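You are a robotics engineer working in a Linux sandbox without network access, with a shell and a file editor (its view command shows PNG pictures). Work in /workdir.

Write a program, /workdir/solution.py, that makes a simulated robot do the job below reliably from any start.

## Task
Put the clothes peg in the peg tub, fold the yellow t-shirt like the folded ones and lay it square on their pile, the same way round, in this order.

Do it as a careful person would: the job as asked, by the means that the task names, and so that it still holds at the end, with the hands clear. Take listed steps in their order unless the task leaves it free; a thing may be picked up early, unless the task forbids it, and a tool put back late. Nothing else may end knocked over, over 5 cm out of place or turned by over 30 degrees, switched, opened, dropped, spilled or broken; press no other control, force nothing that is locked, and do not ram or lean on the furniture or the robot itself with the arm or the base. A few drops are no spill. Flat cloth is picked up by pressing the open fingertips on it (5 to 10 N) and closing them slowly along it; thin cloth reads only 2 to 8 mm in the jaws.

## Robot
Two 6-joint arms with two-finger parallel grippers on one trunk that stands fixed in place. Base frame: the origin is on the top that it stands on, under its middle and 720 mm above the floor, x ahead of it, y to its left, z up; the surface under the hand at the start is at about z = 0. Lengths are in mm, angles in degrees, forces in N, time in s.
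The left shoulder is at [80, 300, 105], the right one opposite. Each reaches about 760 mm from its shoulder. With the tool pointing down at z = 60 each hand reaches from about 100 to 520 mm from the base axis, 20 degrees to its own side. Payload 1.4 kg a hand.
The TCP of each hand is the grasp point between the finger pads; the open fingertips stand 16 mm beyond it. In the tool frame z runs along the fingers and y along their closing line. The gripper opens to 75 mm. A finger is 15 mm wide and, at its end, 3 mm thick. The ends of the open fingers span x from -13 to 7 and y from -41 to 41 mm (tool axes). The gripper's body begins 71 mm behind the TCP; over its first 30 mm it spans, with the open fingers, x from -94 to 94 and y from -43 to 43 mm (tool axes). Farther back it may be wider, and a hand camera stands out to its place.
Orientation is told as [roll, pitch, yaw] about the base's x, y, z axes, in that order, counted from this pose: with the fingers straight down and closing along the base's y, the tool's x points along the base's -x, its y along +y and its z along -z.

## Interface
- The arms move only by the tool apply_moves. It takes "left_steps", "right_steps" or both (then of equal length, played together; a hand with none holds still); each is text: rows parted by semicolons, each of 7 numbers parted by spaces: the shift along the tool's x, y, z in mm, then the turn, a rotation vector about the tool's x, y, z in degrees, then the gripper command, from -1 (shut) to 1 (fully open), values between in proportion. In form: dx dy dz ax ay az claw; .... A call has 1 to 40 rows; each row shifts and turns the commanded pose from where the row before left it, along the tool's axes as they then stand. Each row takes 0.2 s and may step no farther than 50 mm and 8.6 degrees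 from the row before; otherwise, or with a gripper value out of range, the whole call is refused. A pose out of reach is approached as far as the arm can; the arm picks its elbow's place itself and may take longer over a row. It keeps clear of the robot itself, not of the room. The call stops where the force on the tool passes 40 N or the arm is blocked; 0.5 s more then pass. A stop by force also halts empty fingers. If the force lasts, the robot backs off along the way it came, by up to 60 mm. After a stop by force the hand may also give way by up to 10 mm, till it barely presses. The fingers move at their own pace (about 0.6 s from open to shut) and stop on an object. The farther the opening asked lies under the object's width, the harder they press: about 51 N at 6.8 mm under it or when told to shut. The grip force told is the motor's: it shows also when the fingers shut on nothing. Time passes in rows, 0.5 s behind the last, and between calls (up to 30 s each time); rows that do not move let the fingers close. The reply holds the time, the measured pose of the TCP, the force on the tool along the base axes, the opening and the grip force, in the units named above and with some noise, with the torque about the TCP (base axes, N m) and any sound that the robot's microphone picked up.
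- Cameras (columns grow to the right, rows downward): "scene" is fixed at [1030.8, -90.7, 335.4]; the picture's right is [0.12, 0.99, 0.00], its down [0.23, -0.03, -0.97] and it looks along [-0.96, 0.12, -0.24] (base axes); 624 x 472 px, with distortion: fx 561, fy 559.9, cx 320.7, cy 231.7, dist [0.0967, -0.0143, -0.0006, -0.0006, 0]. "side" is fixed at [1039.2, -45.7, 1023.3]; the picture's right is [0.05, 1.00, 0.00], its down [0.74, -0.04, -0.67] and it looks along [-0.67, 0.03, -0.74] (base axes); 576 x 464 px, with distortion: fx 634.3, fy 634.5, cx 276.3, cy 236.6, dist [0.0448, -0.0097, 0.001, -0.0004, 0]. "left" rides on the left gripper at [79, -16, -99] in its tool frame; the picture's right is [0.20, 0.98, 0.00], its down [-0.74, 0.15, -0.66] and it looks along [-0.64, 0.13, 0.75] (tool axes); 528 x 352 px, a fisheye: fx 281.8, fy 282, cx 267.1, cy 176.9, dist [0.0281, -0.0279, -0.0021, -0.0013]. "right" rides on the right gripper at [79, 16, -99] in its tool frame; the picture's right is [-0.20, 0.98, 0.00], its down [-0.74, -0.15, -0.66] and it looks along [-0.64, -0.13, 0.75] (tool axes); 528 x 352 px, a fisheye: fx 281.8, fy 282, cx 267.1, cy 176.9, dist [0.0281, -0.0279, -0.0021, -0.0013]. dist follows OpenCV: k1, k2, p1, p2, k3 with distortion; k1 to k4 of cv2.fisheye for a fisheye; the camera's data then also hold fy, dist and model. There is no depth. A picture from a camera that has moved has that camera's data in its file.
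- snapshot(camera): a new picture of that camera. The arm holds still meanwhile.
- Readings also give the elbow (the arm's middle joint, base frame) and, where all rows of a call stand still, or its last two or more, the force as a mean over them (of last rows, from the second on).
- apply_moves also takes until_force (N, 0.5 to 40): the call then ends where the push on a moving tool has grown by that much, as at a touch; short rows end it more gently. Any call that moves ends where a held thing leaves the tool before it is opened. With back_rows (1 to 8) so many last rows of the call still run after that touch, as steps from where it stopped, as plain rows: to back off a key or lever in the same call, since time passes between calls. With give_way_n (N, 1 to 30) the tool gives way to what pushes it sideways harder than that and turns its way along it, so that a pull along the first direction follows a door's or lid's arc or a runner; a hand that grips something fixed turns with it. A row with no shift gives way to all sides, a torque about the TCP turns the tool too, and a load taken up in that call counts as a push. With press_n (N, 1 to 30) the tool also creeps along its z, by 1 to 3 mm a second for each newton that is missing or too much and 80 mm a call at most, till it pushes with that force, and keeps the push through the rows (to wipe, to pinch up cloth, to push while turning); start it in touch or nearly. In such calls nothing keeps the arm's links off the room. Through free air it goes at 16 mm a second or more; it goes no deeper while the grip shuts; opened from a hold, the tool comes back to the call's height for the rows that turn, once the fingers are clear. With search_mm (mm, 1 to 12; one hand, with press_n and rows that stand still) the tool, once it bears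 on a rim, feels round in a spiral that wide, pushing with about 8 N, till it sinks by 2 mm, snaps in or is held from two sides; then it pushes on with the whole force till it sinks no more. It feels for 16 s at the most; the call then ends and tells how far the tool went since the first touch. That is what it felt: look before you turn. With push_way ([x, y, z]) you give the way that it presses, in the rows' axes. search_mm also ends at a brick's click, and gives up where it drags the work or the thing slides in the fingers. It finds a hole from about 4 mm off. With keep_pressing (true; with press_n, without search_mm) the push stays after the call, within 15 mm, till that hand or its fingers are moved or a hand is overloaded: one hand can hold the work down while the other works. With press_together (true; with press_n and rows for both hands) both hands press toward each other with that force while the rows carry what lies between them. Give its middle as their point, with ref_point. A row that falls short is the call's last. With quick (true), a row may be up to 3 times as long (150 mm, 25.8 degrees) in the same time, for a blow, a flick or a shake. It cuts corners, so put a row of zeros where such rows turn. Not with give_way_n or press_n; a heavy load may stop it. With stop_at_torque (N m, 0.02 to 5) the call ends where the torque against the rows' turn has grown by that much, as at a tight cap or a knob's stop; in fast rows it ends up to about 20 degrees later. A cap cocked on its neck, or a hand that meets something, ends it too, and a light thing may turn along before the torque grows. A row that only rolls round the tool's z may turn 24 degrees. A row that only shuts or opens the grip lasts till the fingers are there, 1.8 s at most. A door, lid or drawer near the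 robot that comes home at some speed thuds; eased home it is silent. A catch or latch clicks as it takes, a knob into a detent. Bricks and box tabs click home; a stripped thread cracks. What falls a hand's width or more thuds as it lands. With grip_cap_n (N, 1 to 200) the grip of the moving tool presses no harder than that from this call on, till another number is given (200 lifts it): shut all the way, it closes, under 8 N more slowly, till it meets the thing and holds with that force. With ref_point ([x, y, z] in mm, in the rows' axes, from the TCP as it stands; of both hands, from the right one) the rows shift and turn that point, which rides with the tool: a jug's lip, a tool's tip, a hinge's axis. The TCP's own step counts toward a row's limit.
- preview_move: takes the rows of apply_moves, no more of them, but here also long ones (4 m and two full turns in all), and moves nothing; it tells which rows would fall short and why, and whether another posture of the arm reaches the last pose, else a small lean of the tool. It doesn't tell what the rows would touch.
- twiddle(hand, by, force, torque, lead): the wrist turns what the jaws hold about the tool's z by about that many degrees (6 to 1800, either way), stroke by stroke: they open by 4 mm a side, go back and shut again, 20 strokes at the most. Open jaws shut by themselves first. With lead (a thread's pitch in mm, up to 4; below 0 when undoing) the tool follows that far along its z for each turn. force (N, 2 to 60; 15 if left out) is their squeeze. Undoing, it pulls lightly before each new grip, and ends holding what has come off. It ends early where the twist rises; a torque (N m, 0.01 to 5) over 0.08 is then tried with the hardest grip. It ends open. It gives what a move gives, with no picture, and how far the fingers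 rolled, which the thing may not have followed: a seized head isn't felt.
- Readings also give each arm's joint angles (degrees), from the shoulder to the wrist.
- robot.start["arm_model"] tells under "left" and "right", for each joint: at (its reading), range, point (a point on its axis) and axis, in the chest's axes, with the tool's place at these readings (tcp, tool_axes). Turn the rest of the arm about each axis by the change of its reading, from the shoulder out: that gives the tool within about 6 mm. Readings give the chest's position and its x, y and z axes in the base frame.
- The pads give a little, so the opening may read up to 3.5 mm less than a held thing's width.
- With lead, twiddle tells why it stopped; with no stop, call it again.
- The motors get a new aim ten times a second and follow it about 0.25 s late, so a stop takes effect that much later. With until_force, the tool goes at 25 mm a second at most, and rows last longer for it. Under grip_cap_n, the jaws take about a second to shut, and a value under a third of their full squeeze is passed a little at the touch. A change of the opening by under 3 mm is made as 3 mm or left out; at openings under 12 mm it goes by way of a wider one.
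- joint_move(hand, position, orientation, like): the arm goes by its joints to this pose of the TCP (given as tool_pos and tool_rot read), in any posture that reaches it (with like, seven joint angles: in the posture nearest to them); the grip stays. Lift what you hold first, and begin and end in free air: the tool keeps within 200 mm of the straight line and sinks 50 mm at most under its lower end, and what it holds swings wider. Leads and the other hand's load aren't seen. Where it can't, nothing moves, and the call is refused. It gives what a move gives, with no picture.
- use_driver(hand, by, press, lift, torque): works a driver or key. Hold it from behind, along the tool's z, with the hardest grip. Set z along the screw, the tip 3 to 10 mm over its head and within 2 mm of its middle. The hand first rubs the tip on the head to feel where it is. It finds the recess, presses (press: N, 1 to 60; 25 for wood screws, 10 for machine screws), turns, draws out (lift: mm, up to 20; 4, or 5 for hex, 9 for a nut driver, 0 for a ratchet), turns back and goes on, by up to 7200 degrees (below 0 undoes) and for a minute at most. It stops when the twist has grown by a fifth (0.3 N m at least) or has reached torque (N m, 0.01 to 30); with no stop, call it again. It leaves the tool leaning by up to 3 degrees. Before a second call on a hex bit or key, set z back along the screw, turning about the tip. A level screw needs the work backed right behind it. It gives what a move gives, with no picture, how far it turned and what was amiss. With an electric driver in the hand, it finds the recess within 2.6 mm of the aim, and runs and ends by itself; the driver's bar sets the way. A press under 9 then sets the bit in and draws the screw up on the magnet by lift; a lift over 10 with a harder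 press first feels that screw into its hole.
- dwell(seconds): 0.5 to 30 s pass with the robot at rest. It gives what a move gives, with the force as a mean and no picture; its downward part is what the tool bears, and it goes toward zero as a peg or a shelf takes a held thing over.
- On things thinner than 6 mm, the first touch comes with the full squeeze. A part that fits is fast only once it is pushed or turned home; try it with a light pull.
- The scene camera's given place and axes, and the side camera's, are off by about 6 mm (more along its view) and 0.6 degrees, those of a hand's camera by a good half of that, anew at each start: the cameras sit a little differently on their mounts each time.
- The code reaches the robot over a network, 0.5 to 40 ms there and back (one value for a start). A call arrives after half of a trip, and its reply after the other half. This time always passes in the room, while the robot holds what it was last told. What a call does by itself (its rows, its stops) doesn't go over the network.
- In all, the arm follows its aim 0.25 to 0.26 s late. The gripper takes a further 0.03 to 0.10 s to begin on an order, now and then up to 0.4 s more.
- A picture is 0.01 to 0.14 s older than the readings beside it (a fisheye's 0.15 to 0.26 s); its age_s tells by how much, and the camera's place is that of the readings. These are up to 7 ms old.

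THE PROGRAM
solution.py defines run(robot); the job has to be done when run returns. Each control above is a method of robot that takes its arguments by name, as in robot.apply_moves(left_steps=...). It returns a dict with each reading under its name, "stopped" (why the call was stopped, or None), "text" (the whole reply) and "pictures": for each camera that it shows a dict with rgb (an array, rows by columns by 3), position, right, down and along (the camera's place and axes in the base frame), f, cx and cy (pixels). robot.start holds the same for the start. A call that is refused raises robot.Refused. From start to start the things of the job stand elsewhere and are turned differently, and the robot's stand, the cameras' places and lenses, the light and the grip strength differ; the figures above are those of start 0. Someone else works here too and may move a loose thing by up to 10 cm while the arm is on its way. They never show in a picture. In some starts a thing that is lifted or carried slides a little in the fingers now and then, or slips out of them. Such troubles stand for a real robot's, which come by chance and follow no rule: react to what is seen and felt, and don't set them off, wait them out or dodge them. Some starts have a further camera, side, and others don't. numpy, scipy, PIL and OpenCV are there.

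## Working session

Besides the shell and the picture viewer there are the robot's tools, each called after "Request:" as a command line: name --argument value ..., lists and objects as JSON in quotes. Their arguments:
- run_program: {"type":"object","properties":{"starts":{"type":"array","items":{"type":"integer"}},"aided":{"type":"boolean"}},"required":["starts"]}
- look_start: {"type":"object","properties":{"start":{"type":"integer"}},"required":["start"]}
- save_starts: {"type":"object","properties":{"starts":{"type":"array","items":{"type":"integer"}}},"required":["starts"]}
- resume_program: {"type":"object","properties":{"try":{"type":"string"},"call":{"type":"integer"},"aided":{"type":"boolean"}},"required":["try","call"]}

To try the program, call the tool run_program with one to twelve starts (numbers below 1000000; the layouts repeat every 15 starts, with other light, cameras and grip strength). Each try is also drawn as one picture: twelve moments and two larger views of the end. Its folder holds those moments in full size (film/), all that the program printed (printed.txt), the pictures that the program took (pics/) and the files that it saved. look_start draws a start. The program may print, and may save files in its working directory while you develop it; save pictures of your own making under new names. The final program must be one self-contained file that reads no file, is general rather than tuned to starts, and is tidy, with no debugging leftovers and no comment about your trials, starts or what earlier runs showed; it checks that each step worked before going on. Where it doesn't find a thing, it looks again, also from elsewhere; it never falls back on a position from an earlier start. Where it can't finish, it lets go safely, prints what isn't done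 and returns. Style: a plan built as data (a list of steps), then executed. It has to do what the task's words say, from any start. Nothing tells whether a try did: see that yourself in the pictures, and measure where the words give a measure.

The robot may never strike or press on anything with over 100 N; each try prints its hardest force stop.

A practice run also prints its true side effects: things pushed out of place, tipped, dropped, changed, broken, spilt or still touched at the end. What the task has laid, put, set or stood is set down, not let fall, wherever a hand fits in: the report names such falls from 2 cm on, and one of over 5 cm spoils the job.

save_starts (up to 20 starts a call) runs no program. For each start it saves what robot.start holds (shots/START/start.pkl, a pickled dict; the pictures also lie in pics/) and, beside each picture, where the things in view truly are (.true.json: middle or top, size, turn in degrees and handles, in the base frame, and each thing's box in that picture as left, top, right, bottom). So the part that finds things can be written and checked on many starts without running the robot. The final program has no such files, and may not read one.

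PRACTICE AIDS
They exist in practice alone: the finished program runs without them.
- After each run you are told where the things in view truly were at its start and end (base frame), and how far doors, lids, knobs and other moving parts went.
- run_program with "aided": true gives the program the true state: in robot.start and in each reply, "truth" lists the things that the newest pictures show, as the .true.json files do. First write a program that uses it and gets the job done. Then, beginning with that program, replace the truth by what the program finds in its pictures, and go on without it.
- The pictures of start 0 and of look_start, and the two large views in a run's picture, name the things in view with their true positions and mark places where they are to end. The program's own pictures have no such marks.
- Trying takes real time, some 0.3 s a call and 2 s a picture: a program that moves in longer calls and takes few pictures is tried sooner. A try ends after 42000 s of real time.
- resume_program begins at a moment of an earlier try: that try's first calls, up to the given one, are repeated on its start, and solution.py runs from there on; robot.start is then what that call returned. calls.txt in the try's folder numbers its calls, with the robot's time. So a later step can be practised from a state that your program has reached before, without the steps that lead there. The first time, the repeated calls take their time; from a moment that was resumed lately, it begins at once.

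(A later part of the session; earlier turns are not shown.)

View /workdir/view/a.png

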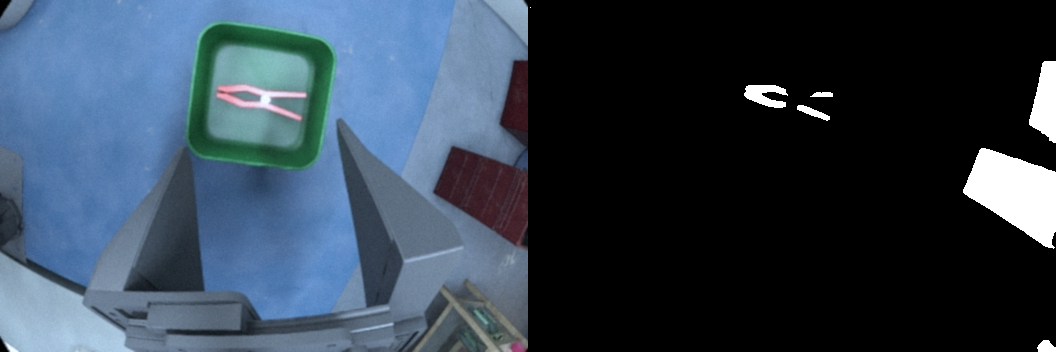

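```bash
cd /workdir/dev; wc -l src/*.py; cat src/f_job.py
```

```text
  301 src/a_geo.py
  216 src/b_hands.py
  124 src/c_calib.py
  176 src/d_vision.py
   83 src/e_shirt.py
  302 src/f_job.py
  246 src/g_spread.py
   89 src/h_fold.py
   58 src/i_pile.py
 1595 total


# ---------------------------------------------------------------- the job

SIDE = dict(left=1, right=-1)
# Joint readings, alike for both arms.
LOOK = np.array([-15, -12, 93, 74, 31, 78.0])
ASIDE = np.array([-40, -20, 70, 70, 90, 0.0])
SURVEY = ([-4, 13, 39, 36, 34, -103], [20, 28, 30, 80, 94, -107], [17, 10, 79, 83, 99, -88], [60, -29, 120, 72, 146, -109],
          [52, -36, 84, 59, 124, 110], [-55, -32, 74, 82, 91, 106], [-4, 30, 65, 81, 49, 96], LOOK)
FAST = dict(quick=True, speed=500)
BRISK = dict(quick=True, speed=300)
HEM_X = 55.0  # the hem lies no nearer to the robot
HELD, FIRM = 0.25, 1.75  # mm between the jaws that tell of cloth, and of a whole ridge of it


@dataclass
class Kind:
    """How a loose thing is told in the pictures."""
    name: str
    find: object
    colour: tuple
    level: float


PEG = Kind("clothes peg", find_peg, RED, PEG_HEIGHT / 2)
TUB = Kind("peg tub", find_tub, GREEN, TUB_HEIGHT)


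@dataclass
class Nip:
    """A pinch at an edge: one finger stands on the cloth, the other sweeps the edge up to it."""
    edge: np.ndarray
    inward: float
    heading: float  # of the ridge between the jaws, at right angles to `inward`
    depth: float = 26.0
    thick: float = 3.0
    scoop: float = 0.0  # degrees by which the outer finger leans in under the cloth as it sweeps

    @property
    def opening(self):
        return self.depth + 14


class Robot:
    """What the hands can do, and what they have seen."""

    def __init__(self, robot):
        self.hands = Hands(robot)
        self.pictures = []
        self.table = self.pile = self.tub = self.tub_home = None
        self.bed = None  # where the shirt is to be spread: a frame at its hem
        self.shirt = None  # the same, where it has come to lie

    def go(self, holding=(), **options):
        """Moves the hands named in the options; those in `holding` have to hold cloth after it."""
        ways = {hand: options.pop(hand) for hand in HANDS if hand in options}
        if not self.hands.move(ways, **options):
            raise Trouble(f"a move was cut short ({self.hands.reading['stopped'] or 'out of reach'})")
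        if options.get("fine") and not options.get("touching"):
            for hand, listed in ways.items():
                if self.hands.tip(hand)[2] > listed[-1].tip[2] + 12:
                    raise Trouble(f"something is in the way of the {hand} hand")
        for hand in holding:
            if self.hands.opening(hand) < HELD:
                raise Trouble(f"the {hand} hand holds no cloth")

    def go_both(self, pairs, **options):
        self.go(**dict(zip(HANDS, zip(*pairs))), **options)

    @property
    def middle(self):
        """The y about which the shirt is handled."""
        return self.bed.point(LENGTH / 2, 0)[1]

    def view(self, hand, spot, height, offset=(0.0, 0.0), opening=None):
        joints = self.hands.vantage(hand, spot, height, self.table, offset,
                                    self.hands.aperture[hand] if opening is None else opening)
        self.go(**{hand: [Way(joints=joints, opening=opening)]}, rest=1, **FAST)
        return self.hands.picture(hand)

    def overlook(self, hands=HANDS):
        turned = {hand: LOOK - [SIDE[hand] * self.middle / 6, 0, 0, 0, 0, 0] for hand in hands}
        self.go(**{hand: [Way(joints=turned[hand], opening=OPEN)] for hand in hands}, rest=1, **FAST)
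        return [self.hands.picture(hand) for hand in hands]

    def cloth(self, hands=HANDS, z=3.0):
        return Cloth(self.overlook(hands), self.table, self.pile, z)

    def clearance(self, xy):
        """How much room the tub and the pile leave to the fingers."""
        return np.minimum(self.tub.outside(xy), self.pile.outside(xy) + 10)

    def stance(self, hand, nip):
        """The heading, tilt and lean for a nip that the arm reaches with its elbow well bent."""
        arm, side = self.hands.arms[hand], np.sign(wrap(nip.inward - nip.heading))
        turned, tilt, off = (a.ravel() for a in np.meshgrid(np.r_[-60:61:5.0], np.r_[-20:56:2.5], np.r_[-6:25:3.0]))
        lean = bearing([nip.opening, nip.thick]) + off
        tools = tool_axes(nip.heading + turned, tilt, side * lean)
        cost = np.abs(turned) + turned ** 2 / 40 + 0.4 * np.abs(tilt) + np.maximum(2.5 * off, -4 * off)
        for z in 0, 70:
            joints, margin = arm.inverse(at_height(nip.edge, z) - tools @ TIP, tools)
            cost += 30 * np.maximum(MARGIN + 2 - margin, 0) + 4 * np.maximum(42 - joints[:, 2] - arm.crook, 0)
        best = cost.argmin()
        return nip.heading + turned[best], tilt[best], side * lean[best], cost[best]

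    def nip(self, force=7.0, **nips):
        """Takes hold of the cloth's edge with one hand or both; gives each hand's heading and tilt."""
        if any(self.clearance(nip.edge) < 35 for nip in nips.values()):
            raise Trouble("the cloth lies too close to the tub or the pile")
        stances = {hand: self.stance(hand, nip)[:3] for hand, nip in nips.items()}

        def ways(*stages):
            listed = {}
            for hand, nip in nips.items():
                (heading, tilt, lean), side = stances[hand], np.sign(wrap(nip.inward - nip.heading))
                listed[hand] = []
                for z, opening, more in stages:
                    tool = tool_axes(heading, tilt, lean + side * nip.scoop * bool(opening))
                    opening = opening or nip.opening
                    xy = nip.edge + unit(heading + side * 90) * (nip.depth - opening / 2 - 2)
                    listed[hand].append(Way(at_height(xy, z + dip(tool, opening)), tool, opening, **more))
            return listed

        sweep = int(np.ceil(max(nip.opening for nip in nips.values()) / 17))
        self.go(**ways((120, None, {}), (75, None, {})), **FAST)
        self.go(**ways((38, None, {})))
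        for z in -1, -4, -7:
            self.go(**ways((15, None, {})), fine=True)
            self.go(**ways((z + 2, None, dict(press=force - 1, rows=2)), (z, 12, dict(press=force, rows=sweep)),
                           (z - 1, 4, dict(press=force))), fine=True, touching=True)
            nips = {hand: replace(nip, edge=nip.edge + 12 * unit(nip.inward))
                    for hand, nip in nips.items() if self.hands.opening(hand) < (FIRM if z > -7 else HELD)}
            if not nips:
                return {hand: stance[:2] for hand, stance in stances.items()}
            self.go(**{hand: [self.hands.shifted(hand, [0, 0, 6], opening=30, rows=2), listed[0]]
                       for hand, listed in ways((35, None, {})).items()}, speed=150)
        raise Trouble(f"the {min(nips)} hand caught no cloth")

    def let_go(self, hands=HANDS, away=(0.0, 0.0), opening=32.0, up=90.0):
        self.go(**{hand: [Way(opening=opening), self.hands.shifted(hand, at_height(np.multiply(away, [1, SIDE[hand]]), up))]
                   for hand in hands}, **BRISK)

    def recover(self, trouble):
        """Sets down over the table whatever the hands still hold, and lets go."""
        print(f"Trying again: {trouble}.")
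        hands, ways = self.hands, {}
        for hand in HANDS:
            tip = hands.tip(hand)
            if HELD < hands.opening(hand) < 30 and tip[2] > 45:
                xy = np.array([np.clip(tip[0], 240, 360), np.clip(tip[1], self.middle - 200, self.middle + 200)])
                ways[hand] = [hands.aloft(hand, xy, z, 0) for z in (max(tip[2], 120), 45)]
        if ways:
            hands.move(ways, **BRISK)
        for hand in HANDS:
            up = max(0, 130 - hands.tip(hand)[2])
            hands.move({hand: [Way(opening=max(45, hands.opening(hand))), hands.shifted(hand, [0, 0, up])]}, grip_cap_n=200)


def look_round(job):
    """Checks the arms against their cameras and finds the table."""
    hands, pictures = job.hands, []
    job.go(**{hand: [hands.shifted(hand, [0, 0, 130])] for hand in HANDS})
    for joints in SURVEY:
        job.go(left=[Way(joints=joints)], right=[Way(joints=joints)], rest=2, **FAST)
        pictures += [hands.picture(hand) for hand in HANDS]
    calibrate(hands.arms, pictures)
    job.table = find_table(pictures)
    job.pictures = pictures


def look_at_pile(job, rough):
    """The top of the pile, if a closer look shows a rectangle there."""
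    spot = at_height(rough.middle, rough.top)
    pictures = [job.view("left", spot, 380, offset) for offset in ((90, -150), (0, 0))]
    calibrate(job.hands.arms, job.pictures + pictures)
    for pile, fill in find_piles(pictures, job.table, level_of(pictures, rough)):
        if fill > 0.8 and norm(pile.middle - rough.middle) < 130:
            return pile
    return None


def find_bed(pile):
    """Where to spread the shirt, turned no more than it takes for the fingers at its sleeve to clear the pile."""
    beds = [Box(np.array([HEM_X - 0.4 * heading, 0.6 * heading]), heading, np.zeros(2)) for heading in np.r_[0:-25:-2.0]]
    return next((bed for bed in beds if pile.outside(bed.point(*SLEEVE.T)).min() > 38), beds[-1])


def find_the_pile(job):
    for rough, _ in find_piles(job.pictures, job.table, 40.0):
        job.pile = look_at_pile(job, rough)
        if job.pile:
            job.bed = find_bed(job.pile)
            job.go(left=[Way(joints=LOOK)], **FAST)
            return
    raise Trouble("the pile of folded t-shirts isn't to be seen")


def spot(job, kind, rough):
    """Looks at a thing from above, first where it is thought to be, then over the rest of the table."""
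    spots = [] if rough is None else [(rough.middle, 280)]
    for xy, height in spots + [((300, y), 450) for y in (-200, -400, 0)]:
        found = kind.find([job.view("right", at_height(xy, 0), height)], job.table)
        if found and norm(found.middle - xy) > 45:
            found = kind.find([job.view("right", at_height(found.middle, 0), 280)], job.table)
        if found:
            return found
    raise Trouble(f"the {kind.name} isn't to be seen")


def hover(job, kind, thing, ways):
    """Brings the right hand over a thing, and follows it if it has been moved meanwhile; gives its place."""
    for _ in range(4):
        job.go(right=ways(thing), rest=1, **FAST)
        if lies_in(job.hands.picture("right"), job.table, thing, kind.colour, kind.level):
            return thing
        thing = spot(job, kind, thing)
    raise Trouble(f"the {kind.name} isn't where it was seen")


def handy(job, hand, xy, heading, period):
    """The heading, of those that are as good, that suits the wrist best."""
    azimuth = job.hands.arms[hand].azimuth(xy)
    return azimuth + wrap(heading - azimuth, period)


def in_tub(peg, tub):
    return peg is not None and tub.outside(peg.middle) < -15


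def put_peg_in_tub(job):
    hands = job.hands

    def over(box, period, z, opening=None):
        tool = tool_axes(handy(job, "right", box.middle, box.heading, period))
        tool = hands.arms["right"].within_reach(at_height(box.middle, 60), tool)[1]
        return Way(at_height(box.middle, z + dip(tool, 45)), tool, opening)

    job.go(right=[Way(opening=OPEN)], grip_cap_n=200)
    tub = spot(job, TUB, find_tub(job.pictures, job.table))
    peg = spot(job, PEG, find_peg(job.pictures, job.table))
    if not in_tub(peg, tub):
        peg = hover(job, PEG, peg, lambda peg: [over(peg, 180, z, 60) for z in (130, 65)])
        job.go(right=[over(peg, 180, 35)])
        job.go(right=[over(peg, 180, 3)], fine=True, speed=120)
        job.go(right=[Way(opening=0)], grip_cap_n=15, touching=True)
        job.go(right=[hands.shifted("right", [0, 0, 110])])
        tub = hover(job, TUB, spot(job, TUB, tub), lambda tub: [over(tub, 90, 120)])
        if hands.opening("right") < 4:
            raise Trouble("the clothes peg isn't in the hand")
        job.go(right=[over(tub, 90, 75)])
        job.go(right=[over(tub, 90, 8)], fine=True, speed=120)
        job.go(right=[Way(opening=42), over(tub, 90, 110), Way(opening=OPEN)], grip_cap_n=200)
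    check_peg(job, tub)


def check_peg(job, tub):
    job.tub = spot(job, TUB, tub)
    if not in_tub(find_peg([job.hands.picture("right")], job.table), job.tub):
        raise Trouble("the clothes peg isn't in the tub")


def carry_tub(job, goal):
    """Carries the tub by a wall, and sets it down on a goal."""
    hands, hand, tub = job.hands, "right", job.tub
    goal, arm = goal.facing(tub.heading), hands.arms[hand]

    def grip(box, wall, flip, z, **more):
        return way(box.middle + (tub.size.mean() / 2 - 2) * unit(box.heading + wall), z, box.heading + wall + flip, **more)

    def ease(choice):
        ways = [grip(box, *choice, 45) for box in (tub, goal)]
        joints, margin = arm.inverse(np.array([w.tip - w.tool @ TIP for w in ways]), np.array([w.tool for w in ways]))
        return min(margin.min(), 25) - np.abs(joints[:, 5]).max() / 20

    choice = max(((wall, flip) for wall in (0, 90, 180, 270) for flip in (90, -90)), key=ease)
    tub = hover(job, TUB, tub, lambda found: [grip(found.facing(tub.heading), *choice, 125, opening=36)]).facing(tub.heading)
    job.go(**{hand: [grip(tub, *choice, 75)]})
    job.go(**{hand: [grip(tub, *choice, 28)]}, fine=True, speed=120)
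    job.go(**{hand: [Way(opening=0)]}, grip_cap_n=25, touching=True)
    if hands.opening(hand) < HELD:
        raise Trouble("the peg tub isn't in the hand")
    job.go(**{hand: [grip(tub, *choice, 42), grip(goal, *choice, 42)]}, speed=150)
    job.go(**{hand: [grip(goal, *choice, 27)]}, speed=80, fine=True, touching=True)
    job.go(**{hand: [Way(opening=30), grip(goal, *choice, 130), Way(opening=OPEN)]}, grip_cap_n=200)
    check_peg(job, goal)
    if norm(job.tub.middle - goal.middle) > 20 or abs(wrap(job.tub.heading - goal.heading, 90)) > 15:
        raise Trouble("the peg tub doesn't stand where it should")


def make_room(job):
    """Sets the tub aside, in the table's front right corner."""
    corner = replace(job.table, middle=job.table.corners(-62)[1])
    job.tub_home = job.tub_home or job.tub
    if norm(job.tub.middle - corner.middle) > 25:
        carry_tub(job, corner)


def put_tub_back(job):
    job.tub = spot(job, TUB, job.tub)
    if norm(job.tub.middle - job.tub_home.middle) > 15 or abs(wrap(job.tub.heading - job.tub_home.heading, 90)) > 10:
        carry_tub(job, job.tub_home)
```

```bash
cd /workdir/dev; cat src/g_spread.py src/h_fold.py
```

```text
# ---------------------------------------------------------------- spreading the shirt

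HELD_AT = 25.0  # from the hem to where a nip at its corner holds
CREASE, HEM_CREASE = 100.0, 114.0  # from the middle line to where the sleeves and the hem's corners are folded in


def front(job, y=0.0):
    """The x of the table's front edge."""
    return np.interp(y, *job.table.corners()[1:3].T[::-1])


def table_end(job, frame, across=0.0):
    """How far along a frame the table reaches."""
    x, y = frame.point(0, across)
    return (front(job, y) - x) / unit(frame.heading)[0]


def pile_edge(job):
    """The y at which the pile begins."""
    return job.pile.corners()[:, 1].min()


def other(hand):
    return HANDS[1 - HANDS.index(hand)]


def cramped(job, xy):
    """By how much the tub, the pile and the table's edge leave too little room for a nip at some points."""
    return np.maximum(45 - job.clearance(xy), 0) + np.maximum(xy[:, 0] + 25 - front(job, xy[:, 1]), 0)


def corner_nip(job, hand, cloth, corner, depth=38.0):
    corner = cloth.rim[(np.linalg.norm(cloth.rim - corner, axis=1) + 10 * cramped(job, cloth.rim)).argmin()]
    inward = bearing(cloth.around(corner, 55) - corner)
    return Nip(corner, inward, handy(job, hand, corner, inward + 90, 180), depth)


def take_up(job, **nips):
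    """Nips the shirt and lifts it a little."""
    hands, stances = job.hands, job.nip(**nips)
    job.go(**{hand: [hands.aloft(hand, hands.tip(hand), 120, stances[hand][0])] for hand in nips}, holding=nips, **BRISK)


def fetch_corner(job, hand, cloth, corner):
    """One hand draws a corner to where the other one reaches it."""
    hands, goal = job.hands, np.array([min(390, front(job) - 70), job.middle / 2 - SIDE[hand] * 60])
    take_up(job, **{hand: corner_nip(job, hand, cloth, corner)})
    path = (goal + [-30, SIDE[hand] * 110], 170), (goal, 20)
    job.go(**{hand: [hands.aloft(hand, xy, z, hands.heading(hand)) for xy, z in path]}, holding=[hand], **BRISK)
    job.let_go([hand], away=(0, -20), opening=45)
    cloth = job.cloth()
    tips = cloth.tips()
    return cloth, tips[np.linalg.norm(tips - goal, axis=1).argmin()]


def take_far_end(job, holder):
    """One hand draws the shirt out into a band; the other one takes the band's end."""
    hands, side, taker = job.hands, SIDE[holder], other(holder)
    x, first = min(310, front(job) - 140), min(job.middle / 4 - side * 130, pile_edge(job) - 110)
    last = min(290, pile_edge(job)) if side > 0 else first - 390
    path = (first + side * 70, 380), (first, 590), (first + side * 80, 520), (last, 600 - 0.9 * abs(last - first))
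    job.go(**{holder: [hands.aloft(holder, (x, y), z, -side * 30) for y, z in path]}, holding=[holder], **BRISK)
    pictures = []
    for y in first + side * np.array([50, 220]):
        pictures.append(job.view(taker, np.array([x, y, 0]), 380, (0, -side * 50)))
        if patches(coloured(pictures, YELLOW, 3.0, job.pile)[0], 15000):
            break
    band = Cloth(pictures, job.table, job.pile)
    take_up(job, **{taker: corner_nip(job, taker, band, band.outermost(-side * 115), 30)})


def level_pair(job, frame, along, z, span, turned=0.0):
    """Waypoints for both hands abreast; a hand that passes its arm's column keeps clear of it."""
    pair = []
    for hand, side in SIDE.items():
        ahead, beside = frame.local(job.hands.arms[hand].base) - [along, 0]
        out = min(span / 2, side * beside - np.sqrt(132 ** 2 - ahead ** 2)) if abs(ahead) < 132 else span / 2
        pair.append(job.hands.aloft(hand, frame.point(along, side * out), z, frame.heading - side * turned))
    return pair


def stretch(job, frame, along, z, turned, step, give):
    """Draws the hands apart till the cloth holds them back; gives the span at which it is just taut."""
    hands = job.hands
    span = min(norm(hands.tip("left") - hands.tip("right")), 440)
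    job.go_both([level_pair(job, frame, 330, 320, span - 20, turned), level_pair(job, frame, along, z, span - 10, turned)],
                holding=HANDS, **BRISK)
    for span in np.r_[span + step:640:step]:
        job.go_both([level_pair(job, frame, along, z, span, turned)], holding=HANDS, touching=True, speed=150)
        got = norm(hands.tip("left") - hands.tip("right"))
        if span - got > give:
            break
    return got - give / 3


def brink(job, frame):
    """How far along a frame the shirt hangs clear of the table."""
    return min(500, table_end(job, frame) + 20)


def draw_on(job, frame, span, length, end, far, turns, dragged):
    """Hangs the shirt beyond the table's front edge and draws it on, till the hands are at `end` along the frame.

    Its lower end, `length` under the hands, is dragged some way and comes to lie at `far`."""
    start = brink(job, frame)
    out = start + 0.6 * span / 2 * abs(unit(frame.heading)[1])
    alongs = np.linspace(start - 100, end, 7)
    path = [(start, length + 55), (out, out + length - far - dragged),
            *zip(alongs, np.maximum(alongs + length - far - (dragged - 25) * np.linspace(0.8, 0, 7), 14)), (end, 14)]
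    job.go_both([level_pair(job, frame, along, z, span, np.interp(along, [end + 85, start], turns[::-1])) for along, z in path],
                holding=HANDS, quick=True, speed=220)


def ends_frame(job):
    """The line on which a shirt that is held by two ends clears the pile."""
    return Box(np.array([HEM_X, min(25, pile_edge(job) - 305)]), 0.0, np.zeros(2))


def span_of_ends(job):
    return stretch(job, ends_frame(job), 295, 420, 0, 30, 26)


def lay_by_ends(job, span, holder):
    """Lays down the shirt that hangs by two ends; if these lie too close together, `holder` takes another one first."""
    frame, base = ends_frame(job), job.hands.arms["left"].base
    if span < 460:
        job.go(**{holder: [Way(opening=OPEN), Way(), Way(joints=ASIDE)]}, **FAST)
        take_far_end(job, other(holder))
        span = span_of_ends(job)
    beside_base = min(abs(base[1] - span / 2 - side * frame.middle[1]) for side in (1, -1))
    end = max(base[0] - HEM_X + np.sqrt(max(185 ** 2 - beside_base ** 2, 0)), 15)
    draw_on(job, frame, span, 370, end, table_end(job, frame) - 50, (0, 0), 25)
    job.let_go(away=(-5, 5), opening=36)
    return "ends"


def lay_from_heap(job, cloth, holder):
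    """One hand takes the corner farthest to the right, and the other one the end that then trails."""
    corner = cloth.outermost(-90, 1)
    if job.hands.arms[holder].radius(corner) > 540:
        cloth, corner = fetch_corner(job, other(holder), cloth, corner)
    job.go(**{other(holder): [Way(joints=ASIDE)]}, **FAST)
    take_up(job, **{holder: corner_nip(job, holder, cloth, corner)})
    take_far_end(job, holder)
    return lay_by_ends(job, span_of_ends(job), holder)


def lay_by_corners(job, cloth, corners):
    """Takes the shirt by two corners; their span tells whether they are the hem's."""
    corners = sorted(corners, key=lambda xy: -xy[1])
    take_up(job, **{hand: corner_nip(job, hand, cloth, corner, 34) for hand, corner in zip(HANDS, corners)})
    span = span_of_ends(job)
    return lay_by_hem(job, HELD_AT) if 285 < span < 365 else lay_by_ends(job, span, "left")


def take_hem(job, cloth, hem):
    """Takes the hem's corners; where the table is too short, the sides above them, so that the hem turns up."""
    held_at = min(LENGTH + 8 - table_end(job, job.bed, 54), 90)
    if held_at < HELD_AT + 10:
        held_at = HELD_AT
        nips = {hand: corner_nip(job, hand, cloth, hem.point(0, -side * hem.size[1] / 2), 34) for hand, side in SIDE.items()}
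    else:
        nips = {hand: Nip(cloth.crossing(hem.point(held_at, 0), hem.heading - side * 90), hem.heading + side * 90,
                          wrap(hem.heading + 180)) for hand, side in SIDE.items()}
    take_up(job, **nips)
    return held_at


def lay_by_hem(job, held_at):
    """Lays down the shirt that hangs by its hem, with the collar away from the robot, and folds the corners in."""
    hands, length = job.hands, LENGTH + 10 - held_at
    span = stretch(job, job.bed, brink(job, job.bed), length + 50, 95, 15, 15)
    draw_on(job, job.bed, span, length, 15, 15 + length, (95, 150), 110)
    job.shirt = replace(job.bed, middle=(hands.tip("left") + hands.tip("right"))[:2] / 2 - held_at * unit(job.bed.heading))
    for hand in HANDS:
        turn_in_corner(job, hand, held_at, span / 2)
    return "hem"


def turn_in_corner(job, hand, along, out):
    """A hand takes the corner that it holds over the crease, slantwise, so as not to pull at the sleeve."""
    frame, radius, side = job.shirt, out - HEM_CREASE, SIDE[hand]

    def at(angle, z, beyond=0.0, **more):
        share = angle / 180
        xy = frame.point(along + 18 * share, side * (HEM_CREASE + radius * unit(angle)[0] - beyond))
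        tool = swung(swung(tool_axes(-side * (150 + 25 * share)), -side * 90, 25 * share), 180, 15 * share)
        return Way(at_height(xy, z), turn_z(frame.heading) @ tool, **more)

    job.go(**{hand: [at(45, 12 + 0.55 * radius), at(90, 12 + 0.85 * radius), at(135, 16 + 0.55 * radius), at(180, 22)]},
           holding=[hand], speed=150)
    job.go(**{hand: [at(180, 20, opening=24), at(180, 24, 8), at(180, 85, 5), way((240, side * 190), 190, -side * 120)]}, **BRISK)


def follow(job, cloth):
    """Brings the shirt's frame up to date by its neck; tells whether that shows where it should."""
    frame, collar, misfit = cloth.collar(job.shirt)
    found = misfit < 5 and abs(collar - LENGTH) < 28 and abs(frame.heading - job.bed.heading) < 5
    if found:
        job.shirt = replace(frame, middle=frame.point(collar - LENGTH, 0))
    return found


def lies_spread(job, cloth):
    """Whether the shirt lies with its back up, at its full length and width, and with both shoulders out."""
    if cloth.face < 0 or not follow(job, cloth):
        return False
    frame = job.shirt
    return all(side * frame.local(cloth.crossing(frame.point(LENGTH - down, 0), frame.heading + side * 90))[1] > 135
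               for down in (70, 140, 210) for side in (1, -1))


def loose_corner(cloth, keeper):
    """Of the corners that a lay by two ends has left lying beyond them, the one farthest from the keeper's end."""
    ends = np.array([cloth.outermost(toward, 1) for toward in (-100, 100)])
    tips = [tip for tip in cloth.tips() if tip[0] > ends[:, 0].mean() + 55 and np.linalg.norm(ends - tip, axis=1).min() > 90]
    return max(tips, key=lambda tip: tip @ unit(-SIDE[keeper] * 70), default=None)


def next_lay(job, cloth, laid, keeper):
    if laid == "hem" and cloth.face > 0:
        return lay_by_corners(job, cloth, [cloth.outermost(toward, 1) for toward in (70, -70)])
    if laid == "ends":
        hem, corner = cloth.hem(), loose_corner(cloth, keeper)
        if hem:
            return lay_by_hem(job, take_hem(job, cloth, hem))
        if corner is not None:
            return lay_by_corners(job, cloth, [corner, cloth.outermost(SIDE[keeper] * 100, 1)])
    return lay_from_heap(job, cloth, "left" if laid == "hem" else "right")


def spread_shirt(job):
    """A lay by two ends frees the hem; a lay by the hem spreads the rest."""
    laid = None
    for attempt in range(12):
        cloth = job.cloth()
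        if laid == "hem" and lies_spread(job, cloth):
            return
        try:
            laid = next_lay(job, cloth, laid, "left" if attempt % 3 == 0 else "right")
        except Trouble as trouble:
            laid = None
            job.recover(trouble)
    raise Trouble("the t-shirt couldn't be spread out")


# ---------------------------------------------------------------- folding

HALF = 240.0  # from the hem to the crease across the shirt


def look_at_shirt(job, z):
    cloth = job.cloth(z=z)
    follow(job, cloth)
    return cloth, job.shirt


def fold_inward(job, hand, nip, shift):
    """Takes an edge over the crease and a little way along the shirt, and wipes it off the fingers."""
    frame, side = job.shirt, SIDE[hand]
    heading, tilt = job.nip(**{hand: nip})[hand]
    along, out = frame.local(job.hands.tip(hand))
    radius, mirrored = max(side * out - CREASE, 12), 2 * frame.heading - heading

    def at(angle, z, arch=0.0, beyond=0.0, **more):
        share = angle / 180
        xy = frame.point(along + shift * (1 - unit(angle)[0]) / 2, side * (CREASE + radius * unit(angle)[0]))
        tool = tool_axes(heading + (mirrored - heading) * share, tilt, side * 22 * share)
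        z += arch * radius + 9 * share + dip(tool, 8)
        return Way(at_height(xy + beyond * unit(mirrored - side * 90), z), tool, **more)

    job.go(**{hand: [at(45, 8, 0.55), at(90, 8, 0.8), at(135, 8, 0.55), at(180, 12)]}, holding=[hand], quick=True, speed=160)
    job.go(**{hand: [at(180, 7), at(180, 7, 0, 4, opening=14), at(180, 9, 0, 40), at(180, 70, 0, 56)]}, fine=True, speed=150)


def fold_sleeves(job):
    for hand, side in SIDE.items():
        cloth, frame = look_at_shirt(job, 3)
        along, out = (frame.local(cloth.rim) * [1, side]).T
        widest = out[along > 270].max()
        short = np.maximum(widest - max(0.37 * (widest - HALF_WIDTH), 6) - out, 0)
        edge = cloth.rim[(np.abs(along - 315) + 8 * short + 20 * cramped(job, cloth.rim)).argmin()]
        inward = frame.heading - side * np.clip(-side * wrap(bearing(cloth.around(edge, 60) - edge) - frame.heading), 60, 125)
        fold_inward(job, hand, Nip(edge, inward, inward + side * 90), min(8, LENGTH - 140 - frame.local(edge)[0]))


def tuck_in(job):
    """Folds in whatever still sticks out beyond the creases; gives the silhouette."""
    for tucks in range(4):
        cloth, frame = look_at_shirt(job, 10)
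        across = frame.local(cloth.rim)[:, 1]
        if np.abs(across).max() < CREASE + 24:
            return cloth
        if tucks < 3:
            worst = (np.abs(across) - cramped(job, cloth.rim)).argmax()
            hand = "left" if across[worst] > 0 else "right"
            fold_inward(job, hand, Nip(cloth.rim[worst], frame.heading - SIDE[hand] * 90, frame.heading, 22, 5), 0)
    raise Trouble("the t-shirt's sides aren't folded in")


def fold_in_half(job):
    """Both hands draw the shirt out by its shoulders, and take them over to the hem."""
    hands, cloth, frame = job.hands, tuck_in(job), job.shirt
    foot = frame.local(cloth.crossing(frame.point(HALF, 0), frame.heading + 180))[0]
    lower = HALF + max(foot, 0) / 6

    def shoulder(side):
        along = min(LENGTH - 30, table_end(job, frame, side * CREASE) - 25)
        edge = cloth.crossing(frame.point(along, 0), frame.heading + side * 90)
        return Nip(edge, frame.heading - side * 122, frame.heading - side * 32, 36, 9)

    job.nip(**{hand: shoulder(side) for hand, side in SIDE.items()})
    tips = np.array([frame.local(hands.tip(hand)) for hand in HANDS])
    held_at, half = tips[:, 0].mean(), max(np.ptp(tips[:, 1]) / 2 + 6, 72)
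    within_reach = [along for along in np.r_[held_at:700:2.0]
                    if all(hands.arms[hand].radius(frame.point(along, side * half)) < 610 for hand, side in SIDE.items())]
    drawn = min(275 - frame.point(lower / 2, 0)[0], max(within_reach, default=held_at) - held_at)
    crease, radius = lower + drawn, held_at - lower

    def pair(angle, z, lean, roll, tilt=0.0, wider=0.0, beyond=0.0):
        left = 1 - angle / 180
        along = crease + radius * unit(angle)[0] + 6 * (1 - left) - beyond
        return tuple(way(frame.point(along + (tip[0] - held_at) * unit(angle)[0], tips[:, 1].mean() * left + side * (half + wider)),
                         z, frame.heading, tilt, -side * lean, side * roll) for tip, side in zip(tips, (1, -1)))

    arc = [pair(angle, 18 + share * radius, *turned) for angle, share, *turned in (
        (50, 0.62, 42, 62, 25), (95, 0.85, 42, 95, 15), (130, 0.62, 40, 122, 5), (160, 0.26, 38, 143))]
    job.go_both([pair(0, 30, 15, 32, 18, beyond=drawn - 15), pair(8, 40, 22, 34, 32)], holding=HANDS, speed=150)
    job.go_both([*arc, pair(180, 24, 36, 152)], holding=HANDS, quick=True, speed=170)
    job.go_both([(Way(opening=22),) * 2, pair(180, 32, 34, 150, 0, 22), pair(180, 75, 30, 140, 0, 40),
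                 pair(180, 150, 15, 110, 10, 60, -40)], quick=True, speed=200)
    job.pack = replace(frame, middle=frame.point(crease - HALF / 2, 0))
    job.short = max(foot, 0)
```

```bash
cd /workdir/dev; cat src/i_pile.py; echo ------; cat x2.py; echo ------; cat x1.py; echo -----; cat mk.py
```

```text
# ---------------------------------------------------------------- on to the pile

PACK_HEIGHT = 18.0
TRAIL = 190.0  # a dragged pack swings into line within about this distance


def find_pack(job):
    """The folded shirt's silhouette and its rectangle, as seen from right above."""
    job.go(right=[Way(joints=ASIDE)], **FAST)
    picture = job.view("left", at_height(job.pack.middle, 0), 430, opening=0)
    cloth = Cloth([picture], job.table, job.pile, PACK_HEIGHT)
    return cloth, cloth.rectangle(job.pack.heading)


def course(job, pack, along, bend):
    """The way of the hand that draws the pack by a point of its left edge, and the pack's places as it trails."""
    grip, share = np.array([along, pack.size[1] / 2 - 25]), np.linspace(0, 1, 25)[:, None]
    start, end = pack.point(*grip), job.pile.point(*grip)
    path, places = start + (end - start) * share + 4 * share * (1 - share) * [bend, 0], [pack]
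    for step, point in zip(np.diff(path, axis=0), path[1:]):
        swing = unit(bearing(step) - places[-1].heading - bearing(grip))[1] * norm(step) / TRAIL
        place = replace(pack, heading=places[-1].heading + np.degrees(swing))
        places.append(replace(place, middle=point - grip @ place.axes))
    return path, places


def lay_on_pile(job, high=55, speed=130):
    """The left hand draws the folded shirt up on to the pile, in the way that makes it arrive square."""
    job.pile = look_at_pile(job, job.pile) or job.pile
    hands, pile, hand = job.hands, job.pile, "left"
    cloth, pack = find_pack(job)

    def cost(along, bend):
        places = course(job, pack, along, bend)[1]
        gap = min(place.outside(hands.arms[hand].base) for place in places)
        return abs(places[-1].heading - pile.heading) + max(55 - gap, 0) / 2 + (along / 25) ** 2 + (bend / 50) ** 2

    along, bend = min(((along, bend) for along in np.r_[max(job.short - 105, -60):61:4.0] for bend in np.r_[-60:101:10.0]),
                      key=lambda pair: cost(*pair))
    edge = cloth.crossing(pack.point(along, 0), pack.heading + 90)
    job.nip(8.0, **{hand: Nip(edge, pack.heading - 90, pack.heading, 52, 14, 22)})
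    path, places = course(job, pack, along, bend)
    off = pack.local(hands.tip(hand)) - pack.local(path[0]) + [-4, 15]
    top, wipe = pile.top + 7, np.clip(-job.table.outside(path[-1]) - 45, 10, 45)

    def at(index, z, beyond=0.0, **more):
        place = places[index] if index + 1 < len(path) else pile
        return way(path[index] + (off + [0, beyond]) @ place.axes, z, place.heading, 0, -20, **more)

    def height(index):
        return np.interp(norm(path[-1] - path[index]), [0, 110, 190, 270, 400], [top + 24, top + 0.72 * high, top + high, top + high - 10, 45])

    job.go(**{hand: [at(index, height(index)) for index in range(3, 25, 3)]}, holding=[hand], speed=speed)
    job.go(**{hand: [at(24, top + 18)]}, fine=True, speed=150)
    before_release(job)
    job.go(**{hand: [at(24, top + 18, 5, opening=22), at(24, top + 19, wipe), at(24, top + 90, wipe)]}, fine=True, speed=150)
------
SNAP=('lay_on_pile',)
def snap(hands):
    hands.robot.snapshot(camera='scene')
    try: hands.robot.snapshot(camera='side')
    except Exception: pass
def look(job):
    spot=at_height(job.pile.middle,job.pile.top)
    job.view('left',spot,380,opening=0); job.view('left',spot,150,(150,-200),opening=0)
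    t=THINGS['yellow t-shirt']; s=THINGS.get('folded yellow t-shirt2')
    say('corners',I(job.pile.local(np.array(t['corners']))),'top',t['top_z'],'slab',s and (I(job.pile.local(np.array(s['centre']))),round(s['yaw']-90-job.pile.heading)))


TRAIL=150; BALANCE=11; ALONG=8
def course(job, pack, first, second):
    grip, share = np.array([ALONG, pack.size[1] / 2 - 38]), np.linspace(0, 1, 25)[:, None]
    start, end = pack.point(*grip), job.pile.point(*grip)
    path, places = start + (end - start) * share + 6.75 * share * (1 - share) * (first * (1 - share) + second * share) * [1, 0], [pack]
    for step, point in zip(np.diff(path, axis=0), path[1:]):
        swing = unit(bearing(step) - places[-1].heading - bearing(grip - [BALANCE, -15]))[1] * norm(step) / TRAIL
        place = replace(pack, heading=places[-1].heading + np.degrees(swing))
        places.append(replace(place, middle=point - grip @ place.axes))
    return path, places
def tr(job,w):
    job.hands.picture('left'); t=THINGS['yellow t-shirt']; b=Box.round(np.array(t['corners'])[:,:2]).facing(w); say('   truth',I(b.middle),round(b.heading),I(b.size),'neck',round(bearing(np.array(t['centre'])-t['neck'])),'model',round(w),'slab',I(THINGS['folded yellow t-shirt2']['centre'][:2]))
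def plan(job,pack):
    def cost(first, second):
        places = course(job, pack, first, second)[1]
        gap = min(replace(place, middle=place.point(0, 15), size=place.size - [0, 30]).outside(job.hands.arms['left'].base) for place in places)
        return abs(places[-1].heading - job.pile.heading) + max(50 - gap, 0) / 2 + (first / 80) ** 2 + (second / 80) ** 2
    return min(((first, second) for first in np.r_[-120:121:15.0] for second in np.r_[-180:181:10.0]), key=lambda pair: cost(*pair))
def lay_on_pile(job):
    hands, pile, hand = job.hands, job.pile, "left"
    cloth, pack = find_pack(job)
    bends=plan(job,pack); say('bends',I(bends))
    edge = cloth.crossing(pack.point(ALONG, 0), pack.heading + 90)
    job.nip(FORCE, **{hand: Nip(edge, pack.heading - 90, pack.heading, *NIP)})
    path, places = course(job, pack, *bends)
    off = pack.local(hands.tip(hand)) - pack.local(path[0]) + [0, 18]
    top = pile.top + 7
    def at(index, z, beyond=0.0, **more):
        place = places[index] if index + 1 < len(path) else pile
        return way(path[index] + (off + [0, beyond]) @ place.axes, z, places[min(index+2,24)].heading if index<22 else pile.heading, 0, -20, **more)
    def height(index):
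        return np.interp(norm(path[-1] - path[index]), [0, 35, 80, 150, 230, 480, 600], [top + 24, top + 70, top + 95, top + 80, 125, 110, 40])
    for idx in (2,4,6,8,10,12,14),(16,18,),(20,21),(22,23,24):
        job.go(left=[at(index, height(index)) for index in idx], holding=[hand], speed=150); tr(job,places[idx[-1]].heading)
    job.go(left=[at(24, top + 16)], fine=True, speed=150)
    job.go(left=[at(24, top + 18, 19, opening=48, rows=3), at(24, top + 24, 45), at(24, top + 100, 50)], fine=True, speed=130)
FORCE,NIP=10.0,(54,6,0)
------

SNAP=('fold_in_half','lay_on_pile')
LAY=np.array([(222,584),(256,515),(237,533),(198,532),(244,624),(213,570),(315,529),(285,341),(264,559),(301,643),(177,630),(290,500),(208,552),(345,590),(323,239)])
def layout(): return int(np.linalg.norm(LAY-np.array(next(t for n,t in THINGS.items() if n.startswith('folded'))['centre'][:2]),axis=1).argmin())
_nl=next_lay; NL=[0]; MAXL=4
def next_lay(job,c,laid,k):
    h=c.hem(); NL[0]+=1; say('fit',laid,'face',c.face,'hem',h and (I(h.middle),round(h.heading),round(h.size[1])))
    if NL[0]>MAXL: raise SystemError('enough')
    if laid=='ends': save_state(job,'ends')
    return _nl(job,c,laid,k)
_rec=Robot.recover
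def recover(job,t): say('RECOVER',t); _rec(job,t)
Robot.recover=recover
_fo=follow
def follow(job,c):
    f,l,m=c.collar(job.shirt); ok=_fo(job,c); o=job.shirt.local(c.rim); say(f'neck {f.heading-job.bed.heading:.1f}deg {l:.0f} sd{m:.1f}',int(ok),'w',I([o[:,1].min(),o[:,1].max()]),'foot',round(o[:,0].min())); return ok
_fp=find_pack
def find_pack(job):
    if job.bed.heading>-3: job.view('right',at_height(job.pack.middle,20),120,(40,-270),opening=0)
    c,p=_fp(job); o=p.outside(c.rim); say('pack',I(p.middle),round(p.heading),I(p.size),'out',I([o.min(),o.max()]),'badge',c.badge is not None and I(p.local(c.badge)),'top',THINGS['yellow t-shirt']['top_z']); job.seen=p; return c,p
def before_release(job): job.hands.picture('left')
def look(job):
    spot=at_height(job.pile.middle,job.pile.top)
    job.view('left',spot,380,opening=0); job.view('left',spot,150,(150,-200),opening=0)
    job.overlook(); snap(job.hands)
    t=THINGS['yellow t-shirt']; say('#end',{k:v for k,v in t.items() if k not in('box','name')})
    for n,s in sorted(THINGS.items()):
        if n.startswith('folded'): say('#',n,{k:v for k,v in s.items() if k not in('box','name')})
    say('corners',I(job.pile.local(np.array(t['corners']))),'top',t['top_z'])
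_st=stretch
def stretch(job,*a):
    s=_st(job,*a); say('span',round(s)); return s
_lp=lay_on_pile
def lay_on_pile(job):
    v=[55,140][layout()%2]; say('variant',v); _lp(job,v)
-----
# usage: mk.py exp.py[,more.py] "step1 step2 ..." [run_dir_name step_name]
import sys,glob,base64,zlib
src=''.join(open(f).read() for f in sorted(glob.glob('/workdir/dev/src/*.py')))
src+=open('/workdir/dev/dbg.py').read()+open('/workdir/dev/harness.py').read()
for f in sys.argv[1].split(','): src+=open('/workdir/dev/'+f).read()
if len(sys.argv)>3:
    f=sorted(glob.glob(f'/workdir/runs/{sys.argv[3]}/state_*_{sys.argv[4]}.pkl'))[-1]
    src+=f"\nRESUME={base64.b64encode(zlib.compress(open(f,'rb').read())).decode()!r}\n"
    print('resume',sys.argv[3],'call',int(f.split('state_')[1].split('_')[0]))
src+=f"\ndef run(robot): play(robot,[{','.join(sys.argv[2].split())}])\n"
open('/workdir/solution.py','w').write(src)
compile(src,'s','exec')
```

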